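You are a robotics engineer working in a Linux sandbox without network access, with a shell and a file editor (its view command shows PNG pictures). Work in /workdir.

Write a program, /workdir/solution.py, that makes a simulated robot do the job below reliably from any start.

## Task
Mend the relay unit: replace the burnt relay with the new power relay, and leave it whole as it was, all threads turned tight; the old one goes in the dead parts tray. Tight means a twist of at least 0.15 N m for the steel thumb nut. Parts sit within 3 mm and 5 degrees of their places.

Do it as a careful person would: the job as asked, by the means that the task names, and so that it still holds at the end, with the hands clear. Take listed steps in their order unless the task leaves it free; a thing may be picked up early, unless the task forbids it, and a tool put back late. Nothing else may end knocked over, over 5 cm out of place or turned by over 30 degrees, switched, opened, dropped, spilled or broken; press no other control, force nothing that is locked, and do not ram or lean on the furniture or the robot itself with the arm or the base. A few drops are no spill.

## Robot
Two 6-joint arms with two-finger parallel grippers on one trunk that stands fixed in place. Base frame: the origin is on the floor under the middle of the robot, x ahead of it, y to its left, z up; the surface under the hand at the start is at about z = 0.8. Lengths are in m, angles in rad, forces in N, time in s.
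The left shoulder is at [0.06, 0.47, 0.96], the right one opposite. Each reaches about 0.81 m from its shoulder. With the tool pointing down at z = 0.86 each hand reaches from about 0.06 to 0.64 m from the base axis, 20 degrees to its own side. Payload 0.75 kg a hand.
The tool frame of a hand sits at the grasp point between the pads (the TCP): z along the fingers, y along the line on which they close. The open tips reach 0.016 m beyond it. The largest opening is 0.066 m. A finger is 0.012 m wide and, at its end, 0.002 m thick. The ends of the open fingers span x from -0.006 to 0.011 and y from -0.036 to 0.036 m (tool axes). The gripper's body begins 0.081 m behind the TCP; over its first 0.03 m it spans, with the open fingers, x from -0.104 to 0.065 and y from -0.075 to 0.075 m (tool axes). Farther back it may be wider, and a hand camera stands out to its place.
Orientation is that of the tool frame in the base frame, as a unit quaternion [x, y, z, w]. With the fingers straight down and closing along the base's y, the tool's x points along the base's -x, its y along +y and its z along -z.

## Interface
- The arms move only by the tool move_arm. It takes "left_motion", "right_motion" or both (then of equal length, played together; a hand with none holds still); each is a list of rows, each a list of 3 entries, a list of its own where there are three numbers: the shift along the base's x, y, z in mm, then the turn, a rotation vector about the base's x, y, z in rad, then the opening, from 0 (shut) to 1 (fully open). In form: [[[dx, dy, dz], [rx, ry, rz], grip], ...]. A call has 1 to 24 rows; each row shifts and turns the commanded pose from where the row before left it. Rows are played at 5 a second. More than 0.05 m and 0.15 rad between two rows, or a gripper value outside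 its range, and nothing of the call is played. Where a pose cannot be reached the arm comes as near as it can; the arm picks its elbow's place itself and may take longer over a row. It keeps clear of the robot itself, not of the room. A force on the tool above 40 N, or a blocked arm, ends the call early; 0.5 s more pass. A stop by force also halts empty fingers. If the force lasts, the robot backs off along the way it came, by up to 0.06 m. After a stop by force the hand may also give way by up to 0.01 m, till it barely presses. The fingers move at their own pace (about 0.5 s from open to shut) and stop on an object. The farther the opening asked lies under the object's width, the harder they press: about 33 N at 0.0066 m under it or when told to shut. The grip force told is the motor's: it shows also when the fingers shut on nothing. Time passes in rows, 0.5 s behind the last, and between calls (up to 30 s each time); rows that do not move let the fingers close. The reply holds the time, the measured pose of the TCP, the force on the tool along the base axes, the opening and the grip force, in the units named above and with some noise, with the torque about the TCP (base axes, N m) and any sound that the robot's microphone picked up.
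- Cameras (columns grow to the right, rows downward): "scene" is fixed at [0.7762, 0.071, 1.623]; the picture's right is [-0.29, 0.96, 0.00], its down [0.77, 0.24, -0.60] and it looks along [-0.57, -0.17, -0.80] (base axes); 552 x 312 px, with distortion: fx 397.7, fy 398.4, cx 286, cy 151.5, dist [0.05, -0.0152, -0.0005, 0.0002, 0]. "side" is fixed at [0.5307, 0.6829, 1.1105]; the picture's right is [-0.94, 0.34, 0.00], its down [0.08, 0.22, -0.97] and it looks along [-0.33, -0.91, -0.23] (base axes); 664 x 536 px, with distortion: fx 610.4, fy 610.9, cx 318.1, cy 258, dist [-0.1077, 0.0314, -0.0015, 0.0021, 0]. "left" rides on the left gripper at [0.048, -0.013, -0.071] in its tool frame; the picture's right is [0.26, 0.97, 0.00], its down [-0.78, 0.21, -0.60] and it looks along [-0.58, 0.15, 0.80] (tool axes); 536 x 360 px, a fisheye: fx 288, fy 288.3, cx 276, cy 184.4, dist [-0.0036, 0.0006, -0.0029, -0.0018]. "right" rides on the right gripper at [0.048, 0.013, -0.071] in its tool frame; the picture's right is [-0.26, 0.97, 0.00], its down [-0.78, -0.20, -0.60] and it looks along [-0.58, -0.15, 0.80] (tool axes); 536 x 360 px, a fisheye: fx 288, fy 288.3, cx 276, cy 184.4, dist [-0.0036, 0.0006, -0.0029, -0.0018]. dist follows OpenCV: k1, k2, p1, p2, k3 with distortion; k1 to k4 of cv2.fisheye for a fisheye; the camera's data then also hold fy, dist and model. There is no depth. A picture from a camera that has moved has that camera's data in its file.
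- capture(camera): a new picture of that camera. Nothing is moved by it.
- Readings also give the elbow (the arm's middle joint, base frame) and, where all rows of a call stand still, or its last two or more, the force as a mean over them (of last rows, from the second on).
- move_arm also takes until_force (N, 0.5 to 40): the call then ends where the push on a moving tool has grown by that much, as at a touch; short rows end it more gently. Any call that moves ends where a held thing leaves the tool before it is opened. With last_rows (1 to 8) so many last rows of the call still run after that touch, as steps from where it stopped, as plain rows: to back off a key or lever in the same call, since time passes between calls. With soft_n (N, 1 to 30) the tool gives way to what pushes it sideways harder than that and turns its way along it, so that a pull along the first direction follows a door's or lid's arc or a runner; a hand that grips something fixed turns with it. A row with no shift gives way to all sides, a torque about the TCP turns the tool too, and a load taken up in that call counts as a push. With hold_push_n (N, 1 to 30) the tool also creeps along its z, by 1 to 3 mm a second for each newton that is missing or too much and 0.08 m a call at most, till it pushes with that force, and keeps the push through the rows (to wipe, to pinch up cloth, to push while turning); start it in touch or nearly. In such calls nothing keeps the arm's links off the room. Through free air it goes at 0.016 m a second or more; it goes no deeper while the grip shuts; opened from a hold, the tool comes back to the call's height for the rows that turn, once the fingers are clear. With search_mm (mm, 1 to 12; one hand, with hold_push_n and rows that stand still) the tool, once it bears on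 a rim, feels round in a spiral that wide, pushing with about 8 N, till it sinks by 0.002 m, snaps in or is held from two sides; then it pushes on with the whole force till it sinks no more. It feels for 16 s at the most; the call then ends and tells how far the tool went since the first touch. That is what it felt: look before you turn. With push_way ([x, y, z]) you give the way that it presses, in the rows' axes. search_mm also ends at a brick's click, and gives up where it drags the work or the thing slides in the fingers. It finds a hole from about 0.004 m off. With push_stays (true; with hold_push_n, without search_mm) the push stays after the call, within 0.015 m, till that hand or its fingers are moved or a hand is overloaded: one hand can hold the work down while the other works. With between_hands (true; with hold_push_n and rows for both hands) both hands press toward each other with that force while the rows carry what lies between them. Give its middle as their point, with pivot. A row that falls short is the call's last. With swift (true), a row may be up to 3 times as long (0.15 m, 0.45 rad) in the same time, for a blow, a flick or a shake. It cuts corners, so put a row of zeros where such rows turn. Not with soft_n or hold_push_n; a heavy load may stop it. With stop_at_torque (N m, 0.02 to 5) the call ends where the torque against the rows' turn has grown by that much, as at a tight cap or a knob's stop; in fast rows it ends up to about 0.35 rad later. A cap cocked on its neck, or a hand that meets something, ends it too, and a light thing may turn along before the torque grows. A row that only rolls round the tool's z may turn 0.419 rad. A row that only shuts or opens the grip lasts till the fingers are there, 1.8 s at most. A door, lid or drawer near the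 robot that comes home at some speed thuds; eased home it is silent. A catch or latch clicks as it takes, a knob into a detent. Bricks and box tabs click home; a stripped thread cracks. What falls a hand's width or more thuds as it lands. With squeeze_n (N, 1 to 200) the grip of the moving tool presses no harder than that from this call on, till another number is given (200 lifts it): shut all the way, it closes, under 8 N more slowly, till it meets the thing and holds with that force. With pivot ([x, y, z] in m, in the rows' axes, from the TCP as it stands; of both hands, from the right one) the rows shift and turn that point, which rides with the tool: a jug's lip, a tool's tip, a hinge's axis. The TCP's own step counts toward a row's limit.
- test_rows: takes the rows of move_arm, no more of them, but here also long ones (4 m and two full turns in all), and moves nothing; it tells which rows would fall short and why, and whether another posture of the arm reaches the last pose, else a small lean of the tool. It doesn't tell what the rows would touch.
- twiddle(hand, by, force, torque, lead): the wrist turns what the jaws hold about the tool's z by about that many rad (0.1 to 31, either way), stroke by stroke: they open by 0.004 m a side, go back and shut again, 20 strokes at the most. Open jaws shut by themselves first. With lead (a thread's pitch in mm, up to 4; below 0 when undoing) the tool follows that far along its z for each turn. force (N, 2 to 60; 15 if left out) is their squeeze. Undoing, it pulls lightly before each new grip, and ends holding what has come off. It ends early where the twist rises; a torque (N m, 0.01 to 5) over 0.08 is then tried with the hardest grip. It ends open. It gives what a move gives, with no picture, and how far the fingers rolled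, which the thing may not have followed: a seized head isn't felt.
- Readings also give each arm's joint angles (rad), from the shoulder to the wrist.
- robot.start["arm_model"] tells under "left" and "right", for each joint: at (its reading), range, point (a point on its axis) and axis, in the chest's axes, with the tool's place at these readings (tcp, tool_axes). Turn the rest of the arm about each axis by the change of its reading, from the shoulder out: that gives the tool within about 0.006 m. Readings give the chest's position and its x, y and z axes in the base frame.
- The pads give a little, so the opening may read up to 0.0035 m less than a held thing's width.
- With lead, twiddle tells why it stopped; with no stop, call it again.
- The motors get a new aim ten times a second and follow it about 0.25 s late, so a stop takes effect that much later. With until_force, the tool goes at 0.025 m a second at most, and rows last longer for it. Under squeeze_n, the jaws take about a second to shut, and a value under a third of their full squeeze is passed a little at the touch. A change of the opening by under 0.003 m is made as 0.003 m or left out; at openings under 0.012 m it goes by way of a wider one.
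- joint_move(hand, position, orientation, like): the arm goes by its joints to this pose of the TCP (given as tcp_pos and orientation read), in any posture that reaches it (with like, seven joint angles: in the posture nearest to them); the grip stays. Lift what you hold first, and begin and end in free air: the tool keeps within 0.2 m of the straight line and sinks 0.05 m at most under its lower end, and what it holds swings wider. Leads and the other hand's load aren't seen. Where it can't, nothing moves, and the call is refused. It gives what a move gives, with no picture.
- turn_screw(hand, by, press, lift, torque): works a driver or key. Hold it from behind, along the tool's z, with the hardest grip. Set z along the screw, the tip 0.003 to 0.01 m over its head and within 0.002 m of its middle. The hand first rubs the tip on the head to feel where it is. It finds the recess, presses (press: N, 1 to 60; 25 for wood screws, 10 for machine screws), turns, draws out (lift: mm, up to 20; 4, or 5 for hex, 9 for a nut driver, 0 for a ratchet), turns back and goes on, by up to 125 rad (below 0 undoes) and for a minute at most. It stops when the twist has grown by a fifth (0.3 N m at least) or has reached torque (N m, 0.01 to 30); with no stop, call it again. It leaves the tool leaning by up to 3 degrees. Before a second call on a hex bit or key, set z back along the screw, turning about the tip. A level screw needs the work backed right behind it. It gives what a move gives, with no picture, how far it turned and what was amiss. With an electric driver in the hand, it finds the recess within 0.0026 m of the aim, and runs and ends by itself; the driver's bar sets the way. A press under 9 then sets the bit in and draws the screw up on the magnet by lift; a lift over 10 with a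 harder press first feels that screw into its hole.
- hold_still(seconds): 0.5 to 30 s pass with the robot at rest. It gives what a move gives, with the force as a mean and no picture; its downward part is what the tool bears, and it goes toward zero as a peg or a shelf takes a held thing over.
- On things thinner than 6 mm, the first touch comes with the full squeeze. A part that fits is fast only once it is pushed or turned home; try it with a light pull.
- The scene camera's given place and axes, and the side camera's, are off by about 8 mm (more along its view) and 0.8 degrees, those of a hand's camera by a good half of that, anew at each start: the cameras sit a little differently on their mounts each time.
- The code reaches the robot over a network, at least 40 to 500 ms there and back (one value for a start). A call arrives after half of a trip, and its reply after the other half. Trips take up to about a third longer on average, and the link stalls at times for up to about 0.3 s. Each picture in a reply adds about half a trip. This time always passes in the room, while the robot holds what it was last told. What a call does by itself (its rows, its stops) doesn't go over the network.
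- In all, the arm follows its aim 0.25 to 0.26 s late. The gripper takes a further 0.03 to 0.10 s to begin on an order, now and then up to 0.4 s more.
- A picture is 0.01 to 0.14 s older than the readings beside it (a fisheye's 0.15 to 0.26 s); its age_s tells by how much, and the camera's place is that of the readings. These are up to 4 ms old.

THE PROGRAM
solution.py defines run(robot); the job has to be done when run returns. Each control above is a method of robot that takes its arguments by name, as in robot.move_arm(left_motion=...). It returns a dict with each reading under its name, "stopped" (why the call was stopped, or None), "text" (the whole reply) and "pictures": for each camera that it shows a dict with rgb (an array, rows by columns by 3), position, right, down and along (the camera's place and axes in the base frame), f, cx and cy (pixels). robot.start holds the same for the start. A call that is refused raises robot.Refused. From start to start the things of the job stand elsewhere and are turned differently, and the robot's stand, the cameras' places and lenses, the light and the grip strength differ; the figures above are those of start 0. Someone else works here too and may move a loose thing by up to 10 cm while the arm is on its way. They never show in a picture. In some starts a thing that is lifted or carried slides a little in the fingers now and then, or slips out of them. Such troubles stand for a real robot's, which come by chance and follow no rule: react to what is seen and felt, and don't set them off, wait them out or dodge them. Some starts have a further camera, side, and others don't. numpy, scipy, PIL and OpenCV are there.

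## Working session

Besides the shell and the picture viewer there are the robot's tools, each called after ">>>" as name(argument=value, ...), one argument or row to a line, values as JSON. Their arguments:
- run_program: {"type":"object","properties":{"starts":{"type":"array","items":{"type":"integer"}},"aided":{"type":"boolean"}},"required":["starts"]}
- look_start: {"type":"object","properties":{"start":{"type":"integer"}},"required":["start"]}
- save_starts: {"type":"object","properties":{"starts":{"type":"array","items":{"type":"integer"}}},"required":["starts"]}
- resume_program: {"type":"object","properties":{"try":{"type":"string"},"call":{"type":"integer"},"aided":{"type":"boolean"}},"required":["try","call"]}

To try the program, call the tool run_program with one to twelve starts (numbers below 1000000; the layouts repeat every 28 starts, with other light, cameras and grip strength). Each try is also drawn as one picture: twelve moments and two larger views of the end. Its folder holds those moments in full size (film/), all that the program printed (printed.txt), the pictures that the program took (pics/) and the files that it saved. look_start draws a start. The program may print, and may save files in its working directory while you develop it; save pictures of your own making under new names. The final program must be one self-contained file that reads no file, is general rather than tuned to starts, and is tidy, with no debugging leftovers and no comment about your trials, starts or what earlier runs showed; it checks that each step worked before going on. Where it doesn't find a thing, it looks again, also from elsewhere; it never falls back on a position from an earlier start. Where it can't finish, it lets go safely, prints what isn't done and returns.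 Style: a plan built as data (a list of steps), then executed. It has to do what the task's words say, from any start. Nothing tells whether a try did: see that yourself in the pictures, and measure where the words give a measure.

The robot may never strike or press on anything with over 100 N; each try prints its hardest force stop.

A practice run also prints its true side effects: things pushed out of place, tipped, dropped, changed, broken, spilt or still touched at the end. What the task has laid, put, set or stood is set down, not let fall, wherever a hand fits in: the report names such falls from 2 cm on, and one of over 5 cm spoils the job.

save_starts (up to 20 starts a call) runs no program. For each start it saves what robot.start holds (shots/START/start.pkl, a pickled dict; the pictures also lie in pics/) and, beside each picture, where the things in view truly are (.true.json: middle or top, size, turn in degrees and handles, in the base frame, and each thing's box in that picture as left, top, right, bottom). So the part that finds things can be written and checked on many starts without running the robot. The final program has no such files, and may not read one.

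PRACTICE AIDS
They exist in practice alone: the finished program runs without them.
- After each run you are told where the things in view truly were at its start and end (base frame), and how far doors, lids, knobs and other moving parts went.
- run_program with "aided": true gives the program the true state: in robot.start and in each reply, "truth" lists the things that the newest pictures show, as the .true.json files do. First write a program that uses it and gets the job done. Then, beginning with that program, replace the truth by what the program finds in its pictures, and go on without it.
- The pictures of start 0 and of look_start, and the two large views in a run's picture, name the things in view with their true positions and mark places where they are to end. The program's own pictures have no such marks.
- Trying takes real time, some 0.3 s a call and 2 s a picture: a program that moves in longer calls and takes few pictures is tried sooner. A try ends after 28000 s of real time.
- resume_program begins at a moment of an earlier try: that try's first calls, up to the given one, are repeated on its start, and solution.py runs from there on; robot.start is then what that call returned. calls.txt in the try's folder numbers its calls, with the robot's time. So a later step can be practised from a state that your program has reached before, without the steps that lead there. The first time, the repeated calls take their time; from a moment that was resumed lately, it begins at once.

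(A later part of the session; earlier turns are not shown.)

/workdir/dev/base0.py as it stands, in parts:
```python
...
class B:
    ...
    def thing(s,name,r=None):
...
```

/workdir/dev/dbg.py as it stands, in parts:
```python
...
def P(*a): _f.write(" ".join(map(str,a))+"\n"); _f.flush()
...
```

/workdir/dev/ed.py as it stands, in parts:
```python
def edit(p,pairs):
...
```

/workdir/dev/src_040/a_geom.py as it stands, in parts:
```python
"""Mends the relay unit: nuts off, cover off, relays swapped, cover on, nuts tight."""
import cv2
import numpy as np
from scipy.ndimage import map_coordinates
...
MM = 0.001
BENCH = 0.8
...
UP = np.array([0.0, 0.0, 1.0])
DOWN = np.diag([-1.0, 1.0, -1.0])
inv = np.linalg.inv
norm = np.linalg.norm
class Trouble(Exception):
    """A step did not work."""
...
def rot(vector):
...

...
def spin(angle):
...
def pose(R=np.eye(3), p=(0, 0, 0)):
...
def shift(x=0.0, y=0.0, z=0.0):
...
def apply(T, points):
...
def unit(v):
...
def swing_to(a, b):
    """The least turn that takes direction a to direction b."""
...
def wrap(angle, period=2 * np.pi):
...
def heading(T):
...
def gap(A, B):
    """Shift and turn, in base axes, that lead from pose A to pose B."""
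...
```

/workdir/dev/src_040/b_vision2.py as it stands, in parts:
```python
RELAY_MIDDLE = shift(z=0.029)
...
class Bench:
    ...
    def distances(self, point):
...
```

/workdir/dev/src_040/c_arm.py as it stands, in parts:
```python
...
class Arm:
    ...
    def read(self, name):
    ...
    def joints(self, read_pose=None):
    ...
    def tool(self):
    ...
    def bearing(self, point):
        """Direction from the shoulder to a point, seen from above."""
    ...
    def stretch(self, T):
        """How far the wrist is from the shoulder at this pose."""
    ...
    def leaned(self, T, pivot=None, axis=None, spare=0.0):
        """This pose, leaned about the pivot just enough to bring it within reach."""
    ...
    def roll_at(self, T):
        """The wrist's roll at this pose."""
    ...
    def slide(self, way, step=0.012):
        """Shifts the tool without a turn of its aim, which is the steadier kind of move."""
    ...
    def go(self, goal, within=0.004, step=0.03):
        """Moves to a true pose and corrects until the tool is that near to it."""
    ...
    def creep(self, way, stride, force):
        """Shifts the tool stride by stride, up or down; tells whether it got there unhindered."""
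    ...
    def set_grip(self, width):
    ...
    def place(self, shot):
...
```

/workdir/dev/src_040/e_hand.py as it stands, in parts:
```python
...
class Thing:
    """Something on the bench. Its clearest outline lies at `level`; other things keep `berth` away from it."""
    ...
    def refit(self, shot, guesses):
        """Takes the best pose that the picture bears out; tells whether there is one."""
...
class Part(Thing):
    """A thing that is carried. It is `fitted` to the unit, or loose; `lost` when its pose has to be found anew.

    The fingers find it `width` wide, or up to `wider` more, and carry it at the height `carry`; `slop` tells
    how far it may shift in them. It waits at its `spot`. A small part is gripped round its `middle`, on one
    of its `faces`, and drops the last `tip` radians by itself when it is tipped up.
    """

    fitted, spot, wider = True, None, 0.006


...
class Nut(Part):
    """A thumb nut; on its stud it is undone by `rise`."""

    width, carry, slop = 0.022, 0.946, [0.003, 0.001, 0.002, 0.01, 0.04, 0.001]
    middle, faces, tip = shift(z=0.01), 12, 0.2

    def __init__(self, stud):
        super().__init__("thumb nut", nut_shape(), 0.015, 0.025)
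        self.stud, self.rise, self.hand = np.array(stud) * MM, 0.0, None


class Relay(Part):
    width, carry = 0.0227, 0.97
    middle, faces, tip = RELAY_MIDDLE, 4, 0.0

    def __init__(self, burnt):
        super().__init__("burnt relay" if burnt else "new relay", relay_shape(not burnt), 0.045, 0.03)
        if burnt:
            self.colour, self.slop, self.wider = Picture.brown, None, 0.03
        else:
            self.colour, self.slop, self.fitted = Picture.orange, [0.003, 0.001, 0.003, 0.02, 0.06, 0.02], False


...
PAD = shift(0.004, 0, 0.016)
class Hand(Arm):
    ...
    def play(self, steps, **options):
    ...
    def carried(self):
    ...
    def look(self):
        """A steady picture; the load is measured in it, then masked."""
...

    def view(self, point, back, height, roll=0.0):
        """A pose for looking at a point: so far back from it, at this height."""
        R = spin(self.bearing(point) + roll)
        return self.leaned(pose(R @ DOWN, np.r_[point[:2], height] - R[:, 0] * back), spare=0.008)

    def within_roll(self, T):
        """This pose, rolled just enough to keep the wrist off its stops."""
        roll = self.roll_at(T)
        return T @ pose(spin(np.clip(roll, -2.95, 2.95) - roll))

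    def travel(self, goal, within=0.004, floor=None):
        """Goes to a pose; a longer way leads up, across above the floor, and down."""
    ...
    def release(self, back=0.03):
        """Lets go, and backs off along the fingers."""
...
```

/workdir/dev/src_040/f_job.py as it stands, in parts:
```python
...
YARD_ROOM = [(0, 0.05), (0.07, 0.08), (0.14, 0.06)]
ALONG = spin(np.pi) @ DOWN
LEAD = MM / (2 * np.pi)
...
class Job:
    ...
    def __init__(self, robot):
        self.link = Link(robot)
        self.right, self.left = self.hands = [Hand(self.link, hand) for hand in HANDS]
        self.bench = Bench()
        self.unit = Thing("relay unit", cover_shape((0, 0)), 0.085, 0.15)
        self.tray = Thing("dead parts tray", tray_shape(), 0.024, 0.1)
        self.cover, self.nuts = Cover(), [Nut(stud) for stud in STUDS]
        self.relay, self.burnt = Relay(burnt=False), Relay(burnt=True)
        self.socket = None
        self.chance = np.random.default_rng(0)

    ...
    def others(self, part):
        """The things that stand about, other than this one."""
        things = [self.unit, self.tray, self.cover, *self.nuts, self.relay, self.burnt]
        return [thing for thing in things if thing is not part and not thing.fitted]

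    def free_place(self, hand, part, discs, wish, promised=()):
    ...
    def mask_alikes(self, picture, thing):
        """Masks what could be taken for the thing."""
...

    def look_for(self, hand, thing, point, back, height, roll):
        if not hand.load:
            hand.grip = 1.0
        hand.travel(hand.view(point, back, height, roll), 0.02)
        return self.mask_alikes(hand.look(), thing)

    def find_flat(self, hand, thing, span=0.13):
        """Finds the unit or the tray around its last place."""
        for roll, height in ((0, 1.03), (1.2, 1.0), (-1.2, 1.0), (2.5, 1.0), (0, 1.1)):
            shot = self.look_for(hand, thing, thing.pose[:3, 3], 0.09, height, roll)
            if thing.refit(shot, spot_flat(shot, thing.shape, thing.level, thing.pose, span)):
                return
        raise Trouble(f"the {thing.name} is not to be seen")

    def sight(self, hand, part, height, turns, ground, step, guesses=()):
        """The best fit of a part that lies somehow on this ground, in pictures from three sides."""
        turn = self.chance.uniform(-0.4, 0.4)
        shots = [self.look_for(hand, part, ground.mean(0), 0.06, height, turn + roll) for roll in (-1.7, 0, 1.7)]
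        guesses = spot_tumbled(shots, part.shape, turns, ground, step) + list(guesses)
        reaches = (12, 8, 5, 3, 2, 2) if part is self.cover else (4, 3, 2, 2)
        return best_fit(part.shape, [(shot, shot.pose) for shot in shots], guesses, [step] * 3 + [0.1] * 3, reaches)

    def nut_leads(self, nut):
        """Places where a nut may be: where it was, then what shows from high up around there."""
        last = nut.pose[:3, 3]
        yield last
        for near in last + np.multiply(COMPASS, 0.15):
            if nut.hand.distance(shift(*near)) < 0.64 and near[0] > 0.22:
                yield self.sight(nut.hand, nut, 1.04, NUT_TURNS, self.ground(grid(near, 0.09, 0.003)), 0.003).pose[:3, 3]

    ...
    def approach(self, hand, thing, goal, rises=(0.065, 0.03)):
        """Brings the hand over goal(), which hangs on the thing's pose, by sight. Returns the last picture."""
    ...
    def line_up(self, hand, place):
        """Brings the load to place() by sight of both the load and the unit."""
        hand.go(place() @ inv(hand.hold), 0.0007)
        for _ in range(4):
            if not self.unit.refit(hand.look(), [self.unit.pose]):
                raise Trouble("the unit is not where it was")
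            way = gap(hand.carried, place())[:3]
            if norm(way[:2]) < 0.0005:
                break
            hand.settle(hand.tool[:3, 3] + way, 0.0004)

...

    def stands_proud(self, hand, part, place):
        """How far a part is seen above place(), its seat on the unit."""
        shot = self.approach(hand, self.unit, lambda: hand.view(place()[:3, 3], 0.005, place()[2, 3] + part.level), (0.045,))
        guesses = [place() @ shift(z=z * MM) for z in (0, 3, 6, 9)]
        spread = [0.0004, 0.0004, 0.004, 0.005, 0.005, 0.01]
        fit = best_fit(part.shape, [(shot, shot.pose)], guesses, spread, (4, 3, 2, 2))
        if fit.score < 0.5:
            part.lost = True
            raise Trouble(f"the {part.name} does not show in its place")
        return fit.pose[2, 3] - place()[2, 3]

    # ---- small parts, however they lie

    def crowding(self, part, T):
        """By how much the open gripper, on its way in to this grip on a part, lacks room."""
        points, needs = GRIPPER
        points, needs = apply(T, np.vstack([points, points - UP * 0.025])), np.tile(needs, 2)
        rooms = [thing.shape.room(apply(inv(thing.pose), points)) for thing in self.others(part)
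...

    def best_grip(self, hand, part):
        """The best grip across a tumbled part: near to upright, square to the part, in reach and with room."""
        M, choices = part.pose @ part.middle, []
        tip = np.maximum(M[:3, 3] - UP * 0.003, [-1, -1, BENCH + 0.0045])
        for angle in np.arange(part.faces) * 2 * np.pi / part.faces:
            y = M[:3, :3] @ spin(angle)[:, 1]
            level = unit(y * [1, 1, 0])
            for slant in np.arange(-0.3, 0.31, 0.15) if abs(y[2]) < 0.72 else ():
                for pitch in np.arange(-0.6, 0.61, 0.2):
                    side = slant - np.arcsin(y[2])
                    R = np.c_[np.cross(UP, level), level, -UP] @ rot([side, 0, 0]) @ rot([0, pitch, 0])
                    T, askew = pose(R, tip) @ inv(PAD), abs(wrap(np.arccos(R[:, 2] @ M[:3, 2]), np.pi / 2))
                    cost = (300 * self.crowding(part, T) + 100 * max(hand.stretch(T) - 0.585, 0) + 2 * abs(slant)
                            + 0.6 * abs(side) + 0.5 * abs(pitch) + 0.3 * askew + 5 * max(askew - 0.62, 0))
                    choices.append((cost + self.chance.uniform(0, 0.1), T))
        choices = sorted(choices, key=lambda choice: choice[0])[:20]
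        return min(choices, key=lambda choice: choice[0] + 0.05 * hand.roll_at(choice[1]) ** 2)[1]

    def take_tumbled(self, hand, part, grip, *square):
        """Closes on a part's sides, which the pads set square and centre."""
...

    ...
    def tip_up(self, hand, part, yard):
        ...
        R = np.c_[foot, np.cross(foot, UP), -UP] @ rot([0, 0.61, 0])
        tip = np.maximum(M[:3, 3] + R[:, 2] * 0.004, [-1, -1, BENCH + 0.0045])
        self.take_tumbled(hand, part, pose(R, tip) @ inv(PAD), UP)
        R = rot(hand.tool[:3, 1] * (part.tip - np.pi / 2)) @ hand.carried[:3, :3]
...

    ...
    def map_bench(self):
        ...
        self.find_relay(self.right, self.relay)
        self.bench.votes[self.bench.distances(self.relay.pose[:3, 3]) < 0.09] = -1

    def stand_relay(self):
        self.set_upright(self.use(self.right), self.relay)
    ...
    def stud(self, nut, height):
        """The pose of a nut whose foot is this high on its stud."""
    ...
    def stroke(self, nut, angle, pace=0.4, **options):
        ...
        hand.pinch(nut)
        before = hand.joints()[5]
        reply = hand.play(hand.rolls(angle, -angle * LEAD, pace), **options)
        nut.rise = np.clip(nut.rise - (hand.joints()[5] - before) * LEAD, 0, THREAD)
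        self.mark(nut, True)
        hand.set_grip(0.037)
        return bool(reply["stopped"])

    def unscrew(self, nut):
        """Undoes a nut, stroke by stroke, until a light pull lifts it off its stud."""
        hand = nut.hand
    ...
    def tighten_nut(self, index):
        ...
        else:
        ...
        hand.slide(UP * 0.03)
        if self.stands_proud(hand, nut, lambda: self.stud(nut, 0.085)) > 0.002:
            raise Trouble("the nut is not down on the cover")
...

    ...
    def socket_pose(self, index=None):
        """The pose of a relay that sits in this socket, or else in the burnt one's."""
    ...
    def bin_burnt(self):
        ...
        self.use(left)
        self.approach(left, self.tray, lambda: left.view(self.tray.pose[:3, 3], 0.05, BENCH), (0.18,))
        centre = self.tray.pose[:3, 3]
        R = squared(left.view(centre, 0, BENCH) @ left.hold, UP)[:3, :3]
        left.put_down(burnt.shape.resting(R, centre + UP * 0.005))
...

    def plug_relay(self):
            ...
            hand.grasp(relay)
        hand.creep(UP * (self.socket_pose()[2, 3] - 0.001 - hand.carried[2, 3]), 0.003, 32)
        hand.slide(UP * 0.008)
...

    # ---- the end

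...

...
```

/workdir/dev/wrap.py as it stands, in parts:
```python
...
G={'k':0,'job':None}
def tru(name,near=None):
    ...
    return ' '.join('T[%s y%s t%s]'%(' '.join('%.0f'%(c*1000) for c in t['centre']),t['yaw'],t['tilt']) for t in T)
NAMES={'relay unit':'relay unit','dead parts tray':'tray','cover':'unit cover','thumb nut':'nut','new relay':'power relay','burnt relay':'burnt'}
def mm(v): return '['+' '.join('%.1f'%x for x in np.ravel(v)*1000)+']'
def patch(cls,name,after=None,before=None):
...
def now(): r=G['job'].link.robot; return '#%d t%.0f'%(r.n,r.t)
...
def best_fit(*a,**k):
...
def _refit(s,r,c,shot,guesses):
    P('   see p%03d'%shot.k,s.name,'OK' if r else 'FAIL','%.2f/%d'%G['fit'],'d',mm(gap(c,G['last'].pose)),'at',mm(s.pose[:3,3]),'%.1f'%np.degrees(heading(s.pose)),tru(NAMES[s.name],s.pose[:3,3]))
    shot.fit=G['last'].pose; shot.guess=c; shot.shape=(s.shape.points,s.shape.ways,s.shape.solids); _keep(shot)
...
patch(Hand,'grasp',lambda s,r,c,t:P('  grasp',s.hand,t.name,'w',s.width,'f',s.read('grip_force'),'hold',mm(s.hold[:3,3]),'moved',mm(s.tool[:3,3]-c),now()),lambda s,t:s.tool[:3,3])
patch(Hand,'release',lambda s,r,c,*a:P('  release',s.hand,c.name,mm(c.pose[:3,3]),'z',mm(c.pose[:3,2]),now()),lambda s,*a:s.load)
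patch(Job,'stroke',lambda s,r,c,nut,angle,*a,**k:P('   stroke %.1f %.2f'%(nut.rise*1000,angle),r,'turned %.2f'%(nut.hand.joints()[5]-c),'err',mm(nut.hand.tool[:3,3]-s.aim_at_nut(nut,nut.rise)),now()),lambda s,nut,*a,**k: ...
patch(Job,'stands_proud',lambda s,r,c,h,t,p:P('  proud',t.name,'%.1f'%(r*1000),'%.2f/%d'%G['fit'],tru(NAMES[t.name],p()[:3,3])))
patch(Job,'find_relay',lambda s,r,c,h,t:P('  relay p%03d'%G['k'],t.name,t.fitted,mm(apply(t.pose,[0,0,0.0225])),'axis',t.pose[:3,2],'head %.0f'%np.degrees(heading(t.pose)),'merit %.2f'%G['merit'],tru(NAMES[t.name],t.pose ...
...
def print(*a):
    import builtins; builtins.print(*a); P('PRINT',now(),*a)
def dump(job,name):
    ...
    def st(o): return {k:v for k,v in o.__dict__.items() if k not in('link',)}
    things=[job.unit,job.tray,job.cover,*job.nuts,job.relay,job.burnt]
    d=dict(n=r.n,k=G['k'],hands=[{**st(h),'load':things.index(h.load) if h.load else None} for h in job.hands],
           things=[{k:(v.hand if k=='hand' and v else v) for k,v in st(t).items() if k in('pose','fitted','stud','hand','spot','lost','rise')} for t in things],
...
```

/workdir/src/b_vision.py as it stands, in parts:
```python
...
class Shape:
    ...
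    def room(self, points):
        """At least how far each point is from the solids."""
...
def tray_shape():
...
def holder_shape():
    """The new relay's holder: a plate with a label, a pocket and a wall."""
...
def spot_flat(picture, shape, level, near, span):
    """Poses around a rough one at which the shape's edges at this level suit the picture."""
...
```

```bash
cd /workdir; cat > /tmp/e1.py <<'EOF'
exec(open('dev/ed.py').read())
edit('src/e_hand.py',[
(("    def view(self, point","    def within_roll"),'''    def view(self, point, back, height, roll=0.0, aside=0.0):
        """A pose for looking at a point: so far back and aside from it, at this height."""
        R = spin(self.bearing(point) + roll)
        return self.leaned(pose(R @ DOWN, np.r_[point[:2], height] - R @ [back, aside, 0]), spare=0.008)

'''),
])
edit('src/f_job.py',[
("""        self.tray = Thing("dead parts tray", tray_shape(), 0.024, 0.1)
""","""        self.tray = Thing("dead parts tray", tray_shape(), 0.024, 0.1)
        self.holder = Thing("relay holder", holder_shape(), 0.008, 0.06)
"""),
("""        things = [self.unit, self.tray, self.cover, *self.nuts, self.relay, self.burnt]
        return [thing for thing in things if thing is not part and not thing.fitted]
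""","""        things = [self.unit, self.tray, self.holder, self.cover, *self.nuts, self.relay, self.burnt]
        return [thing for thing in things if thing is not part and thing.pose is not None and not thing.fitted]
"""),
(("    def look_for(self","    def sight("),'''    def look_for(self, hand, thing, point, back, height, roll):
        """A picture around a point; a hand with a load looks past it."""
        if hand.load:
            hand.travel(hand.view(point, 0.02, height, roll, 0.1), 0.02)
        else:
            hand.grip = 1.0
            hand.travel(hand.view(point, back, height, roll), 0.02)
        return self.mask_alikes(hand.look(), thing)

    def find_flat(self, hand, thing, span=0.13):
        """Finds the unit or the tray around its last place."""
        near = pose(spin(heading(thing.pose)), [*thing.pose[:2, 3], BENCH])
        for roll, height in ((0, 1.03), (1.2, 1.0), (-1.2, 1.0), (2.5, 1.0), (0, 1.1)):
            shot = self.look_for(hand, thing, near[:3, 3], 0.09, height, roll)
            if thing.refit(shot, spot_flat(shot, thing.shape, thing.level, near, span)):
                return
        raise Trouble(f"the {thing.name} is not to be seen")

    def find_holder(self):
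        """Looks for the holder beside the new relay; if it does not show, that whole place is avoided."""
        near = shift(*self.relay.pose[:2, 3], BENCH)
        for roll in (0, 1.2, -1.2):
            shot = self.look_for(self.right, self.holder, near[:3, 3], 0.05, 0.99, roll)
            squares = spot_flat(shot, self.holder.shape, self.holder.level, near, 0.11)[:3]
            if self.holder.refit(shot, [T @ pose(spin(turn * np.pi / 2)) for T in squares for turn in range(4)]):
                return
        self.bench.votes[self.bench.distances(near[:3, 3]) < 0.09] = -1

'''),
("""        \"\"\"Finds the bare bench, the tray and the new relay; the relay's holder is near it.\"\"\"""",
"""        \"\"\"Finds the bare bench, the tray, the new relay and its holder.\"\"\""""),
("""        self.bench.votes[self.bench.distances(self.relay.pose[:3, 3]) < 0.09] = -1

    def stand_relay""","""        self.find_holder()

    def stand_relay"""),
(("    def best_grip(self","    def take_tumbled"),'''    def best_grip(self, hand, part):
        """The best grip across a tumbled part: near to upright, square to the part, in reach and with room."""
        M, choices = part.pose @ part.middle, []
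        tips = [M[:3, 3] - UP * 0.003, M[:3, 3] + M[:3, 2] * part.leeway, M[:3, 3] + UP * part.leeway / 2]
        for face, slant, pitch, rank in product(range(part.faces), np.linspace(-0.3, 0.3, 5),
                                                np.linspace(-0.6, 0.6, 7), range(3)):
            y = M[:3, :3] @ spin(face * 2 * np.pi / part.faces)[:, 1]
            if abs(y[2]) < 0.72:
                level, side = unit(y * [1, 1, 0]), slant - np.arcsin(y[2])
                R = np.c_[np.cross(UP, level), level, -UP] @ rot([side, 0, 0]) @ rot([0, pitch, 0])
                T = pose(R, np.maximum(tips[rank], LOWEST)) @ inv(PAD)
                askew = abs(wrap(np.arccos(R[:, 2] @ M[:3, 2]), np.pi / 2))
                cost = (300 * self.crowding(part, T) + 100 * max(hand.stretch(T) - 0.585, 0) + 2 * abs(slant)
                        + 0.6 * abs(side) + 0.5 * abs(pitch) + 0.3 * askew + 5 * max(askew - 0.62, 0) + 0.3 * rank)
                choices.append((cost + self.chance.uniform(0, 0.1), T))
        choices = sorted(choices, key=lambda choice: choice[0])[:30]
        return min(choices, key=lambda choice: choice[0] + 0.05 * hand.roll_at(choice[1]) ** 2)[1]

'''),
("""        tip = np.maximum(M[:3, 3] + R[:, 2] * 0.004, [-1, -1, BENCH + 0.0045])
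""","""        tip = np.maximum(M[:3, 3] + R[:, 2] * 0.004, LOWEST)
"""),
("""ALONG = spin""","""LOWEST = [-np.inf, -np.inf, BENCH + 0.0045]
ALONG = spin"""),
("""        self.approach(left, self.tray, lambda: left.view(self.tray.pose[:3, 3], 0.05, BENCH), (0.18,))
        centre = self.tray.pose[:3, 3]
""","""        self.find_flat(left, self.tray)
        centre = np.r_[self.tray.pose[:2, 3], BENCH]
"""),
])
edit('src/a_geom.py',[("import cv2\n","from itertools import product\n\nimport cv2\n")])
edit('src/e_hand.py',[
("""    of its `faces`, and drops the last `tip` radians by itself when it is tipped up.
""","""    of its `faces`, or up to `leeway` beside it, and drops the last `tip` radians by itself when it is tipped up.
"""),
("middle, faces, tip = shift(z=0.01), 12, 0.2","middle, faces, leeway, tip = shift(z=0.01), 12, 0.001, 0.2"),
("middle, faces, tip = RELAY_MIDDLE, 4, 0.0","middle, faces, leeway, tip = RELAY_MIDDLE, 4, 0.007, 0.0"),
])
edit('dev/wrap.py',[
("""    things=[job.unit,job.tray,job.cover,*job.nuts,job.relay,job.burnt]
    d=dict""","""    things=[job.unit,job.tray,job.cover,*job.nuts,job.relay,job.burnt,job.holder]
    d=dict"""),
("things=[job.unit,job.tray,job.cover,*job.nuts,job.relay,job.burnt]\n    for h,s","things=[job.unit,job.tray,job.cover,*job.nuts,job.relay,job.burnt,job.holder]\n    for h,s"),
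("'burnt relay':'burnt'}","'burnt relay':'burnt','relay holder':'holder'}"),
("""'d',mm(gap(c,G['last'].pose)),'at',mm(s.pose[:3,3]),'%.1f'%np.degrees(heading(s.pose)),tru(NAMES[s.name],s.pose[:3,3]))""",
 """'d',c is not None and mm(gap(c,G['last'].pose)),'at',mm(G['last'].pose[:3,3]),'%.1f'%np.degrees(heading(G['last'].pose)),tru(NAMES[s.name],G['last'].pose[:3,3]))"""),
("""patch(Hand,'release'""","""patch(Arm,'set_grip',lambda s,r,c,w:w==0 and G.__setitem__('w',s.width))
patch(Hand,'release'"""),
("P('PRINT',now(),*a)","P('PRINT',now(),*a,'w',G.get('w'))"),
])
EOF
python3 /tmp/e1.py; grep -n "Parts\|class Part" -A6 src/e_hand.py | head -12
cat > dev/x.py <<'EOF'
RESUME=('040_start25',13); STOP=14
def _sl(s,r,c,way,*a): P('      slide',mm(way),'went',mm(s.tool[:3,3]-c[0]),'lag',mm(c[1]),'->',mm(s.lag),'stretch %.3f'%s.stretch(s.tool),'F',s.read('force'))
patch(Arm,'slide',_sl,lambda s,*a:(s.tool[:3,3],s.lag.copy()))
EOF
./mk.sh dev/wrap.py dev/x.py
```

```text
23:class Part(Thing):
24-    """A thing that is carried. It is `fitted` to the unit, or loose; `lost` when its pose has to be found anew.
25-
26-    The fingers find it `width` wide, or up to `wider` more, and carry it at the height `carry`; `slop` tells
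27-    how far it may shift in them. It waits at its `spot`. A small part is gripped round its `middle`, on one
28-    of its `faces`, or up to `leeway` beside it, and drops the last `tip` radians by itself when it is tipped up.
29-    """
```

>>> resume_program(
  try="040_start25",
  call=736,
  aided=true,
)

```text
start 25: the program ran to its end; ended at 1158 s after 112 calls; force stops 0; side effects: none; picture: runs/041_start25/film.png
truly, at the start (base frame, m): relay unit middle [0.463, -0.056, 0.849], turned -61.0 degrees; unit cover middle [0.463, -0.056, 0.864], turned -61.0 degrees; power relay middle [0.526, -0.293, 0.822], turned 52.0 degrees; steel thumb nut middle [0.439, 0.011, 0.892], turned -61.0 degrees; steel thumb nut middle [0.507, -0.112, 0.892], turned -61.0 degrees; dead parts tray top [0.54, 0.215, 0.804], turned -97.0 degrees; dead parts tray middle [0.54, 0.215, 0.812], turned -97.0 degrees; relay holder middle [0.538, -0.253, 0.814], turned -63.0 degrees; jumper board middle [0.667, 0.067, 0.811], turned -73.0 degrees; edge connector adapter middle [0.65, 0.001, 0.804], turned -95.0 degrees; 20-pin memory chip marked 006 middle [0.654, -0.05, 0.805], turned -102.0 degrees; 20-pin memory chip marked 005 middle [0.664, -0.051, 0.805], turned -112.0 degrees
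truly, at the end (base frame, m): relay unit middle [0.459, -0.06, 0.849], turned -62.0 degrees; unit cover middle [0.459, -0.06, 0.864], turned -62.0 degrees; power relay middle [0.434, -0.074, 0.855], turned -62.0 degrees; steel thumb nut middle [0.377, 0.148, 0.807], turned -11.0 degrees; steel thumb nut middle [0.503, -0.116, 0.892], turned -46.0 degrees; burnt relay middle [0.534, 0.218, 0.816], turned -119.0 degrees; dead parts tray top [0.54, 0.215, 0.804], turned -97.0 degrees; relay holder middle [0.538, -0.253, 0.814], turned -63.0 degrees; 20-pin memory chip marked 006 middle [0.654, -0.05, 0.805], turned -102.0 degrees; tin signal modulator middle [0.678, -0.143, 0.813], turned -98.0 degrees; 20-pin memory chip marked 005 middle [0.664, -0.051, 0.805], turned -112.0 degrees; 16-pin memory chip middle [0.678, -0.054, 0.805], turned -98.0 degrees; red wire middle [0.681, -0.167, 0.803]; edge connector adapter middle [0.65, 0.001, 0.804], turned -95.0 degrees; orange wire middle [0.689, -0.166, 0.805]; blue wire middle [0.69, -0.181, 0.804]
truly, parts that move: cell contact slider slides from 0 (shut) to 7 (open) mm: 0 at the start, 0 to 0 on the way, 0 at the end; cell tester load key slides from 0 (shut) to 2 (open) mm: -0 at the start, -0 to -0 on the way, -0 at the end; chip tester test key slides from 0 (shut) to 2 (open) mm: -0 at the start, -0 to -0 on the way, -0 at the end; chip tester power switch slides from 0 (shut) to 12 (open) mm: 0 at the start, 0 to 0 on the way, 0 at the end; test socket lid turns from 0 (shut) to 105 (open) degrees: -0 at the start, -0 to -0 on the way, -0 at the end
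Done #848 t1158
```

```bash
cd /workdir; cut -c1-230 runs/041_start25/log.txt
```

```text
STEP 13 tighten the right nut #736 t1001
      slide [-1.9 0.8 4.5] went [-1.7 1.0 4.5] lag [-3.0 -13.7 -4.7 2.5 1.9 -3.2] -> [3.9 -13.7 -7.5 2.4 3.2 4.0] stretch 0.599 F [-0.8 -1.1 -4.6]
   see p082 relay unit OK 0.84/169 d [0.3 0.5 -0.1 7.6 -0.6 0.8] at [452.2 -42.4 800.6] -59.2 T[459 -59 849 y-61.0 t0]
   see p083 relay unit OK 0.75/134 d [-0.5 -0.4 0.1 -2.3 2.0 -1.9] at [451.7 -42.8 800.7] -59.3 T[459 -59 849 y-61.0 t0]
   axis changed by [-9.1 -1.5 -0.3] sag [24.3 23.1 -1.1] tool z [-28.8 0.5 -999.6]
      slide [6.3 0.5 8.6] went [6.1 -0.1 8.8] lag [4.0 13.6 -8.0 2.5 2.7 4.0] -> [-3.9 13.0 -6.7 3.2 2.5 -3.4] stretch 0.596 F [-13.8 -11.3  -3.3]
      slide [0.0 0.2 -7.0] went [1.1 1.2 -1.0] lag [-3.9 13.0 -6.7 3.2 2.5 -3.4] -> [3.9 -1.4 8.0 3.6 -3.2 3.9] stretch 0.596 F [-7.5 -6.8 -1.3]
      slide [-0.7 -0.6 -7.0] went [-0.6 0.8 -4.8] lag [3.9 -1.4 8.0 3.6 -3.2 3.9] -> [3.7 -6.2 8.0 3.6 -2.4 4.0] stretch 0.595 F [5.5 5.3 2.7]
      slide [-0.3 -1.0 -7.0] went [-0.4 -1.1 -6.5] lag [3.7 -6.2 8.0 3.6 -2.4 4.0] -> [-3.9 -10.3 7.5 3.3 -2.9 -4.0] stretch 0.594 F [4.2 5.3 0.1]
      slide [0.0 -0.2 -3.9] went [0.4 0.1 -2.3] lag [-3.9 -10.3 7.5 3.3 -2.9 -4.0] -> [-4.0 -11.6 8.0 3.6 -3.2 -4.0] stretch 0.593 F [7.7 6.3 3.5]
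      slide [-0.3 -0.3 -1.6] went [-0.2 0.0 -1.1] lag [-4.0 -11.6 8.0 3.6 -3.2 -4.0] -> [-4.0 -13.7 8.0 3.4 -3.2 -4.0] stretch 0.593 F [8.1 7.8 1.9]
   creep r [0.1 0.5 -16.2] True went [0.3 1.0 -15.7] F [8.1 7.8 1.9] #756 t1021
   stroke 5.1 5.50 False turned 5.50 err [0.9 -0.2 -1.2] #760 t1027
      slide [0.4 1.4 9.4] went [-1.0 1.9 7.7] lag [-4.0 -13.7 8.0 3.4 -3.2 -4.0] -> [3.5 -3.4 -6.7 3.6 1.8 4.0] stretch 0.594 F [-7.5 -7.1 -2.7]
      slide [1.3 -0.5 1.7] went [0.7 0.4 1.9] lag [3.5 -3.4 -6.7 3.6 1.8 4.0] -> [-4.0 2.4 -8.0 3.3 3.2 -3.8] stretch 0.594 F [-8.9 -7.2 -3.5]
      slide [0.6 -0.9 -0.2] went [0.2 -0.7 0.2] lag [-4.0 2.4 -8.0 3.3 3.2 -3.8] -> [-4.0 -5.3 7.3 3.3 -2.9 -4.0] stretch 0.594 F [1.6 2.4 0. ]
   stroke 4.3 5.50 False turned 5.47 err [1.7 0.8 0.6] #767 t1040
      slide [-2.3 2.0 5.1] went [-4.2 4.0 4.9] lag [-4.0 -5.3 7.3 3.3 -2.9 -4.0] -> [3.0 -4.5 -5.3 3.6 1.1 4.0] stretch 0.596 F [-4.9 -4.4 -4. ]
      slide [1.9 -2.0 0.1] went [2.8 -1.0 3.4] lag [3.0 -4.5 -5.3 3.6 1.1 4.0] -> [-3.9 1.2 -5.9 1.8 -3.2 -4.0] stretch 0.596 F [-9.3 -6.5 -2.9]
      slide [-0.9 -1.0 -3.2] went [-0.4 -1.1 -3.7] lag [-3.9 1.2 -5.9 1.8 -3.2 -4.0] -> [-3.8 -13.7 8.0 1.3 -3.2 -4.0] stretch 0.595 F [15.5 13.9  1. ]
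   stroke 3.4 5.50 False turned 5.48 err [-0.5 -2.4 0.1] #774 t1053
      slide [-0.2 2.8 0.9] went [-0.5 4.9 0.8] lag [-3.8 -13.7 8.0 1.3 -3.2 -4.0] -> [3.4 10.3 -8.0 0.8 -2.0 4.0] stretch 0.594 F [-4.  -4.9 -0.9]
      slide [0.3 -2.1 0.1] went [-1.4 -2.1 0.2] lag [3.4 10.3 -8.0 0.8 -2.0 4.0] -> [-4.0 -13.7 8.0 0.7 -3.2 -4.0] stretch 0.594 F [ 2.   1.8 -2.5]
      slide [1.7 -0.0 -0.1] went [1.0 0.4 -0.1] lag [-4.0 -13.7 8.0 0.7 -3.2 -4.0] -> [-4.0 -5.9 7.4 2.1 -3.0 -4.0] stretch 0.594 F [9.  8.9 1.6]
   stroke 2.5 5.50 False turned 5.48 err [0.4 -1.7 0.5] #781 t1067
      slide [-1.9 2.2 4.0] went [-4.4 3.4 4.3] lag [-4.0 -5.9 7.4 2.1 -3.0 -4.0] -> [3.1 -1.1 -6.0 2.4 0.6 4.0] stretch 0.595 F [-6.1 -5.  -4.2]
      slide [2.4 -1.2 -0.2] went [2.0 -0.6 0.3] lag [3.1 -1.1 -6.0 2.4 0.6 4.0] -> [-4.0 -3.7 7.5 2.1 -2.7 -4.0] stretch 0.594 F [8.2 7.7 0.4]
   stroke 1.6 5.50 False turned 5.48 err [0.6 -1.2 0.5] #787 t1080
      slide [-1.9 1.6 3.3] went [-4.9 3.0 -0.0] lag [-4.0 -3.7 7.5 2.1 -2.7 -4.0] -> [3.1 2.0 -8.0 0.4 3.1 4.0] stretch 0.594 F [ 1.8  0.4 -3. ]
      slide [3.0 -1.4 3.3] went [2.8 -1.1 2.9] lag [3.1 2.0 -8.0 0.4 3.1 4.0] -> [-4.0 7.4 -7.4 1.8 2.8 -4.0] stretch 0.595 F [-7.8 -4.9 -3.9]
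   stroke 0.8 5.50 False turned 5.47 err [2.8 0.7 0.3] #793 t1092
      slide [-3.2 0.6 1.8] went [-5.3 1.8 8.4] lag [-4.0 7.4 -7.4 1.8 2.8 -4.0] -> [3.2 -12.7 8.0 1.5 -0.1 4.0] stretch 0.596 F [10.4  8.8  0.1]
      slide [2.1 -1.2 -6.6] went [1.6 -0.4 -6.6] lag [3.2 -12.7 8.0 1.5 -0.1 4.0] -> [-4.0 -4.5 6.8 1.7 -2.1 -4.0] stretch 0.594 F [13.1 12.8  2.3]
   !! #798 t1103 ['stopped in row 14 (right hand): the torque grew by the amount asked; the commanded pose is now the measured one']
   stroke 0.0 5.50 True turned 5.45 err [-0.0 -1.1 -0.9] #799 t1104
      slide [-1.7 3.2 -1.5] went [-4.9 6.7 -2.2] lag [-4.0 -4.5 6.8 1.7 -2.1 -4.0] -> [2.4 -13.7 8.0 1.5 -3.2 2.6] stretch 0.605 F [-3.1 -2.   0.7]
      slide [3.2 -3.5 0.7] went [3.1 -2.4 -2.2] lag [2.4 -13.7 8.0 1.5 -3.2 2.6] -> [-4.0 -12.9 -5.7 -1.0 2.9 -4.0] stretch 0.606 F [-5.3 -4.4  0.9]
      slide [0.0 -1.1 2.8] went [1.5 0.6 -1.0] lag [-4.0 -12.9 -5.7 -1.0 2.9 -4.0] -> [-4.0 -13.7 8.0 -1.6 -3.2 -4.0] stretch 0.604 F [9.7 9.4 4.7]
      slide [-1.4 -1.7 3.9] went [-1.8 -1.4 -0.0] lag [-4.0 -13.7 8.0 -1.6 -3.2 -4.0] -> [-4.0 -13.7 8.0 -1.3 -3.2 -4.0] stretch 0.603 F [10.9 10.1  2.4]
      slide [0.4 -0.3 3.9] went [0.3 -1.7 2.8] lag [-4.0 -13.7 8.0 -1.3 -3.2 -4.0] -> [-3.8 0.3 -8.0 0.4 3.0 -4.0] stretch 0.604 F [4.3 4.9 1.7]
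      slide [0.2 1.4 1.2] went [1.0 1.6 0.0] lag [-3.8 0.3 -8.0 0.4 3.0 -4.0] -> [4.0 2.1 -4.6 0.4 -3.2 4.0] stretch 0.604 F [-0.4 -0.9  2.2]
      slide [-0.8 -0.1 1.1] went [-1.5 -1.1 -1.2] lag [4.0 2.1 -4.6 0.4 -3.2 4.0] -> [4.0 -13.7 8.0 0.2 -3.2 4.0] stretch 0.604 F [5.4 4.9 0.1]
      slide [0.6 1.0 2.3] went [-0.1 0.5 0.2] lag [4.0 -13.7 8.0 0.2 -3.2 4.0] -> [4.0 -2.8 -6.9 0.4 1.9 4.0] stretch 0.605 F [-1.3 -2.8  0.2]
      slide [0.7 0.6 2.1] went [0.5 0.6 0.0] lag [4.0 -2.8 -6.9 0.4 1.9 4.0] -> [1.1 13.7 -8.0 -0.9 3.2 -0.3] stretch 0.604 F [-2.2 -2.4  1.5]
      slide [0.3 -0.0 2.0] went [-0.2 -0.2 0.1] lag [1.1 13.7 -8.0 -0.9 3.2 -0.3] -> [-4.0 13.7 -8.0 -1.5 3.2 -4.0] stretch 0.604 F [-5.  -3.6  0.4]
   !! #813 t1119 ['stopped in row 3 (right hand): the torque grew by the amount asked; the commanded pose is now the measured one']
   stroke 0.0 0.50 True turned 0.03 err [1.3 -1.4 -3.7] #814 t1120
      slide [-1.2 0.9 3.7] went [-2.0 2.9 8.1] lag [-4.0 13.7 -8.0 -1.5 3.2 -4.0] -> [3.0 12.9 -3.5 2.7 0.8 2.7] stretch 0.605 F [3.  2.4 1.4]
      slide [0.9 -2.0 -4.3] went [-2.3 -2.0 -8.1] lag [3.0 12.9 -3.5 2.7 0.8 2.7] -> [-4.0 8.3 1.3 1.5 -1.2 -4.0] stretch 0.604 F [5.  5.1 0.5]
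      slide [3.2 0.0 3.8] went [3.5 -1.5 12.8] lag [-4.0 8.3 1.3 1.5 -1.2 -4.0] -> [-3.5 13.6 -8.0 0.3 3.2 -3.0] stretch 0.605 F [-6.2 -4.1  0.8]
      slide [-0.3 1.5 -9.0] went [1.1 1.1 -6.3] lag [-3.5 13.6 -8.0 0.3 3.2 -3.0] -> [4.0 9.9 4.3 2.6 -0.4 4.0] stretch 0.605 F [4.6 2.1 1.9]
      slide [-1.4 0.4 -2.7] went [-0.6 0.6 -1.3] lag [4.0 9.9 4.3 2.6 -0.4 4.0] -> [4.0 0.4 8.0 2.1 -3.2 4.0] stretch 0.605 F [4.7 3.5 0.7]
      slide [-0.8 -0.2 -1.4] went [-1.0 -0.5 0.5] lag [4.0 0.4 8.0 2.1 -3.2 4.0] -> [4.0 -13.7 8.0 3.4 -3.2 4.0] stretch 0.605 F [1.9 1.6 1.6]
      slide [0.2 0.3 -2.0] went [0.0 0.1 0.0] lag [4.0 -13.7 8.0 3.4 -3.2 4.0] -> [4.0 -13.7 8.0 3.4 -3.2 4.0] stretch 0.605 F [-4.4 -4.   0.2]
      slide [0.1 0.2 -2.0] went [0.9 0.9 1.4] lag [4.0 -13.7 8.0 3.4 -3.2 4.0] -> [4.0 -13.7 8.0 2.8 -3.2 2.7] stretch 0.605 F [-0.8 -1.8  1.3]
      slide [-0.7 -0.7 -3.4] went [-0.6 -0.4 -7.2] lag [4.0 -13.7 8.0 2.8 -3.2 2.7] -> [-3.9 -13.7 8.0 0.3 -3.2 -4.0] stretch 0.604 F [3.1 3.1 2.8]
      slide [-0.1 -0.3 3.8] went [1.6 1.3 7.7] lag [-3.9 -13.7 8.0 0.3 -3.2 -4.0] -> [-4.0 -13.7 4.7 1.6 -2.3 -3.5] stretch 0.605 F [-0.4 -0.1  1.6]
   !! #828 t1134 ['stopped in row 3 (right hand): the torque grew by the amount asked; the commanded pose is now the measured one']
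   stroke 0.0 0.50 True turned 0.02 err [1.6 -0.6 6.6] #829 t1135
      slide [-1.6 0.2 3.9] went [-3.4 -0.1 0.2] lag [-4.0 -13.7 4.7 1.6 -2.3 -3.5] -> [3.5 -13.7 6.9 3.6 -3.2 4.0] stretch 0.604 F [10.2  8.6 -0.9]
      slide [1.9 0.3 3.7] went [1.7 1.0 4.3] lag [3.5 -13.7 6.9 3.6 -3.2 4.0] -> [-4.0 -13.5 0.3 3.6 -1.4 -3.7] stretch 0.605 F [-0.2 -0.7 -1.5]
   stroke 0.0 0.45 False turned 0.44 err [2.3 -1.7 -1.6] #835 t1143
      slide [-0.9 -1.1 2.7] went [-2.9 -2.2 -1.0] lag [-4.0 -13.5 0.3 3.6 -1.4 -3.7] -> [-4.0 -13.7 7.0 1.5 -3.2 -3.9] stretch 0.602 F [ 2.   1.1 -2.1]
      slide [2.0 1.1 3.8] went [1.6 1.2 0.8] lag [-4.0 -13.7 7.0 1.5 -3.2 -3.9] -> [-4.0 12.3 -7.5 1.2 -3.2 -4.0] stretch 0.603 F [-7.6 -5.8 -0.1]
      slide [0.4 -0.1 2.9] went [0.1 -0.1 1.6] lag [-4.0 12.3 -7.5 1.2 -3.2 -4.0] -> [-4.0 6.2 -7.5 1.4 2.8 -3.9] stretch 0.603 F [-5.3 -4.3 -0.2]
   stroke 0.0 0.45 False turned 0.43 err [2.0 -2.2 3.0] #842 t1152
   !! #843 t1153 ['right hand out of reach, approached as far as the arm can: row 2 (row 2: the arm is stretched; short by 0.008 m and 0.0 rad)']
      slide [0.0 0.0 30.0] went [-2.3 -2.2 1.0] lag [-4.0 6.2 -7.5 1.4 2.8 -3.9] -> [-3.9 13.7 -8.0 0.4 3.2 -4.0] stretch 0.606 F [-2.  -1.3  0.9]
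   see p084 relay unit OK 0.84/171 d [-0.2 -1.3 0.2 -0.7 0.6 -12.8] at [451.5 -44.1 800.9] -60.1 T[459 -60 849 y-62.0 t0]
  proud thumb nut 0.0 0.74/66 T[503 -116 892 y-46.0 t0]
PRINT #848 t1158 Done #848 t1158 w 0.0221
```

```bash
cd /workdir; cat > /tmp/e1.py <<'EOF'
exec(open('dev/ed.py').read())
edit('src/e_hand.py',[
("[0.003, 0.001, 0.002, 0.01, 0.04, 0.001]","[0.003, 0.001, 0.002, 0.01, 0.012, 0.001]"),
])
edit('src/f_job.py',[
("""        hand.go(place() @ inv(hand.hold), 0.0007)
""","""        hand.go(hand.leaned(place() @ inv(hand.hold), place()[:3, 3]), 0.0007)
"""),
("""        before = hand.joints()[5]
        reply""","""        before, axis = hand.joints()[5], hand.axis
        reply"""),
("""        hand.set_grip(0.037)
        return bool(reply["stopped"])
""","""        hand.set_grip(0.037)
        if reply["stopped"]:
            hand.play([np.r_[0, 0, 0, swing_to(hand.axis, axis)], np.zeros(6)])
        return bool(reply["stopped"])
"""),
(("    def stands_proud","    # ---- small parts"),'''    def straighten(self, hand, place):
        """Turns a load that has entered its place upright about its foot."""
        upright = pose(place[:3, :3], hand.carried[:3, 3]) @ inv(hand.hold)
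        hand.go(hand.leaned(upright, hand.carried[:3, 3]), 0.003)

    def misfit(self, hand, part, place, play):
        """How far a part's top is seen from where it should be when the part sits at place()."""
        def top():
            return apply(place(), UP * part.level)

        shot = self.approach(hand, self.unit, lambda: hand.view(top(), 0.005, top()[2]), (0.045,))
        guesses = [place() @ shift(z=z * MM) for z in (0, 3, 6, 9)]
        spread = [play, play, 0.004, 30 * play, 30 * play, 0.01]
        fit = best_fit(part.shape, [(shot, shot.pose)], guesses, spread, (4, 3, 2, 2))
        if fit.score < 0.5:
            part.lost = True
            raise Trouble(f"the {part.name} does not show in its place")
        return apply(fit.pose, UP * part.level) - top()

'''),
("self.stands_proud(hand, nut, lambda: self.stud(nut, 0.085)) > 0.002","self.misfit(hand, nut, lambda: self.stud(nut, 0.085), 0.0003)[2] > 0.002"),
(("        hand.creep(UP * (self.socket_pose()[2, 3] - 0.001","    # ---- the end"),'''        self.straighten(hand, self.socket_pose())
        hand.creep(UP * (self.socket_pose()[2, 3] - 0.001 - hand.carried[2, 3]), 0.003, 32)
        hand.slide(UP * 0.008)
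        self.straighten(hand, self.socket_pose())
        hand.release(0.04)
        off = self.misfit(hand, relay, self.socket_pose, 0.001)
        if off[2] > 0.002 or norm(off[:2]) > 0.002:
            relay.lost = True
            raise Trouble("the new relay is not home")

'''),
])
edit('dev/wrap.py',[
("""patch(Job,'stands_proud',lambda s,r,c,h,t,p:P('  proud',t.name,'%.1f'%(r*1000),""","""patch(Job,'straighten',lambda s,r,c,h,p:P('  straighten',mm(c),'->',mm(gap(p,h.carried)),h.read('force'),now()),lambda s,h,p:gap(p,h.carried))
patch(Job,'misfit',lambda s,r,c,h,t,p,*a:P('  proud p%03d'%G['k'],t.name,mm(r),"""),
])
EOF
python3 /tmp/e1.py; cat > dev/x.py <<'EOF'
RESUME=('040_start25',10)
EOF
./mk.sh dev/wrap.py dev/x.py
```

```text
(no output)
```

>>> resume_program(
  try="040_start25",
  call=532,
  aided=true,
)

```text
start 25: the program ran to its end; ended at 1493 s after 576 calls; force stops 0; side effects: none; picture: runs/042_start25/film.png
truly, at the start (base frame, m): relay unit middle [0.463, -0.056, 0.849], turned -61.0 degrees; unit cover middle [0.463, -0.056, 0.864], turned -61.0 degrees; power relay middle [0.526, -0.293, 0.822], turned 52.0 degrees; steel thumb nut middle [0.439, 0.011, 0.892], turned -61.0 degrees; steel thumb nut middle [0.507, -0.112, 0.892], turned -61.0 degrees; dead parts tray top [0.54, 0.215, 0.804], turned -97.0 degrees; dead parts tray middle [0.54, 0.215, 0.812], turned -97.0 degrees; relay holder middle [0.538, -0.253, 0.814], turned -63.0 degrees; jumper board middle [0.667, 0.067, 0.811], turned -73.0 degrees; edge connector adapter middle [0.65, 0.001, 0.804], turned -95.0 degrees; 20-pin memory chip marked 006 middle [0.654, -0.05, 0.805], turned -102.0 degrees; 20-pin memory chip marked 005 middle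 [0.664, -0.051, 0.805], turned -112.0 degrees
truly, at the end (base frame, m): relay unit middle [0.459, -0.059, 0.849], turned -61.0 degrees; unit cover middle [0.459, -0.059, 0.864], turned -61.0 degrees; power relay middle [0.435, -0.072, 0.855], turned -61.0 degrees; steel thumb nut middle [0.436, 0.008, 0.892], turned -44.0 degrees; steel thumb nut middle [0.504, -0.114, 0.892], turned -48.0 degrees; burnt relay middle [0.534, 0.218, 0.816], turned -119.0 degrees; dead parts tray top [0.54, 0.215, 0.804], turned -97.0 degrees; chip tester test key middle [0.668, 0.462, 0.84], slid to -0.0 (shut 0.0, open 0.002); chip tray middle [0.65, 0.61, 0.805], turned -90.0 degrees; chip tester power switch middle [0.667, 0.394, 0.845], slid to 0.0 (shut 0.0, open 0.012); test socket lid middle [0.713, 0.456, 0.853], turned to -0.0 degrees (shut 0.0, open 105.0); aa battery middle [0.66, -0.555, 0.807], turned 0.0 degrees; aa battery middle [0.66, -0.583, 0.807], turned 0.0 degrees; cell contact slider middle [0.65, -0.409, 0.839], slid to 0.0 (shut 0.0, open 0.007); aa battery middle [0.66, -0.527, 0.807], turned 0.0 degrees; cell tester load key middle [0.668, -0.459, 0.828], slid to -0.0 (shut 0.0, open 0.002)
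truly, parts that move: cell contact slider slides from 0 (shut) to 7 (open) mm: 0 at the start, 0 to 0 on the way, 0 at the end; cell tester load key slides from 0 (shut) to 2 (open) mm: -0 at the start, -0 to -0 on the way, -0 at the end; chip tester test key slides from 0 (shut) to 2 (open) mm: -0 at the start, -0 to -0 on the way, -0 at the end; chip tester power switch slides from 0 (shut) to 12 (open) mm: 0 at the start, 0 to 0 on the way, 0 at the end; test socket lid turns from 0 (shut) to 105 (open) degrees: -0 at the start, -0 to -0 on the way, -0 at the end
Could not plug in the new relay: the new relay is not home.
Done #1108 t1493
```

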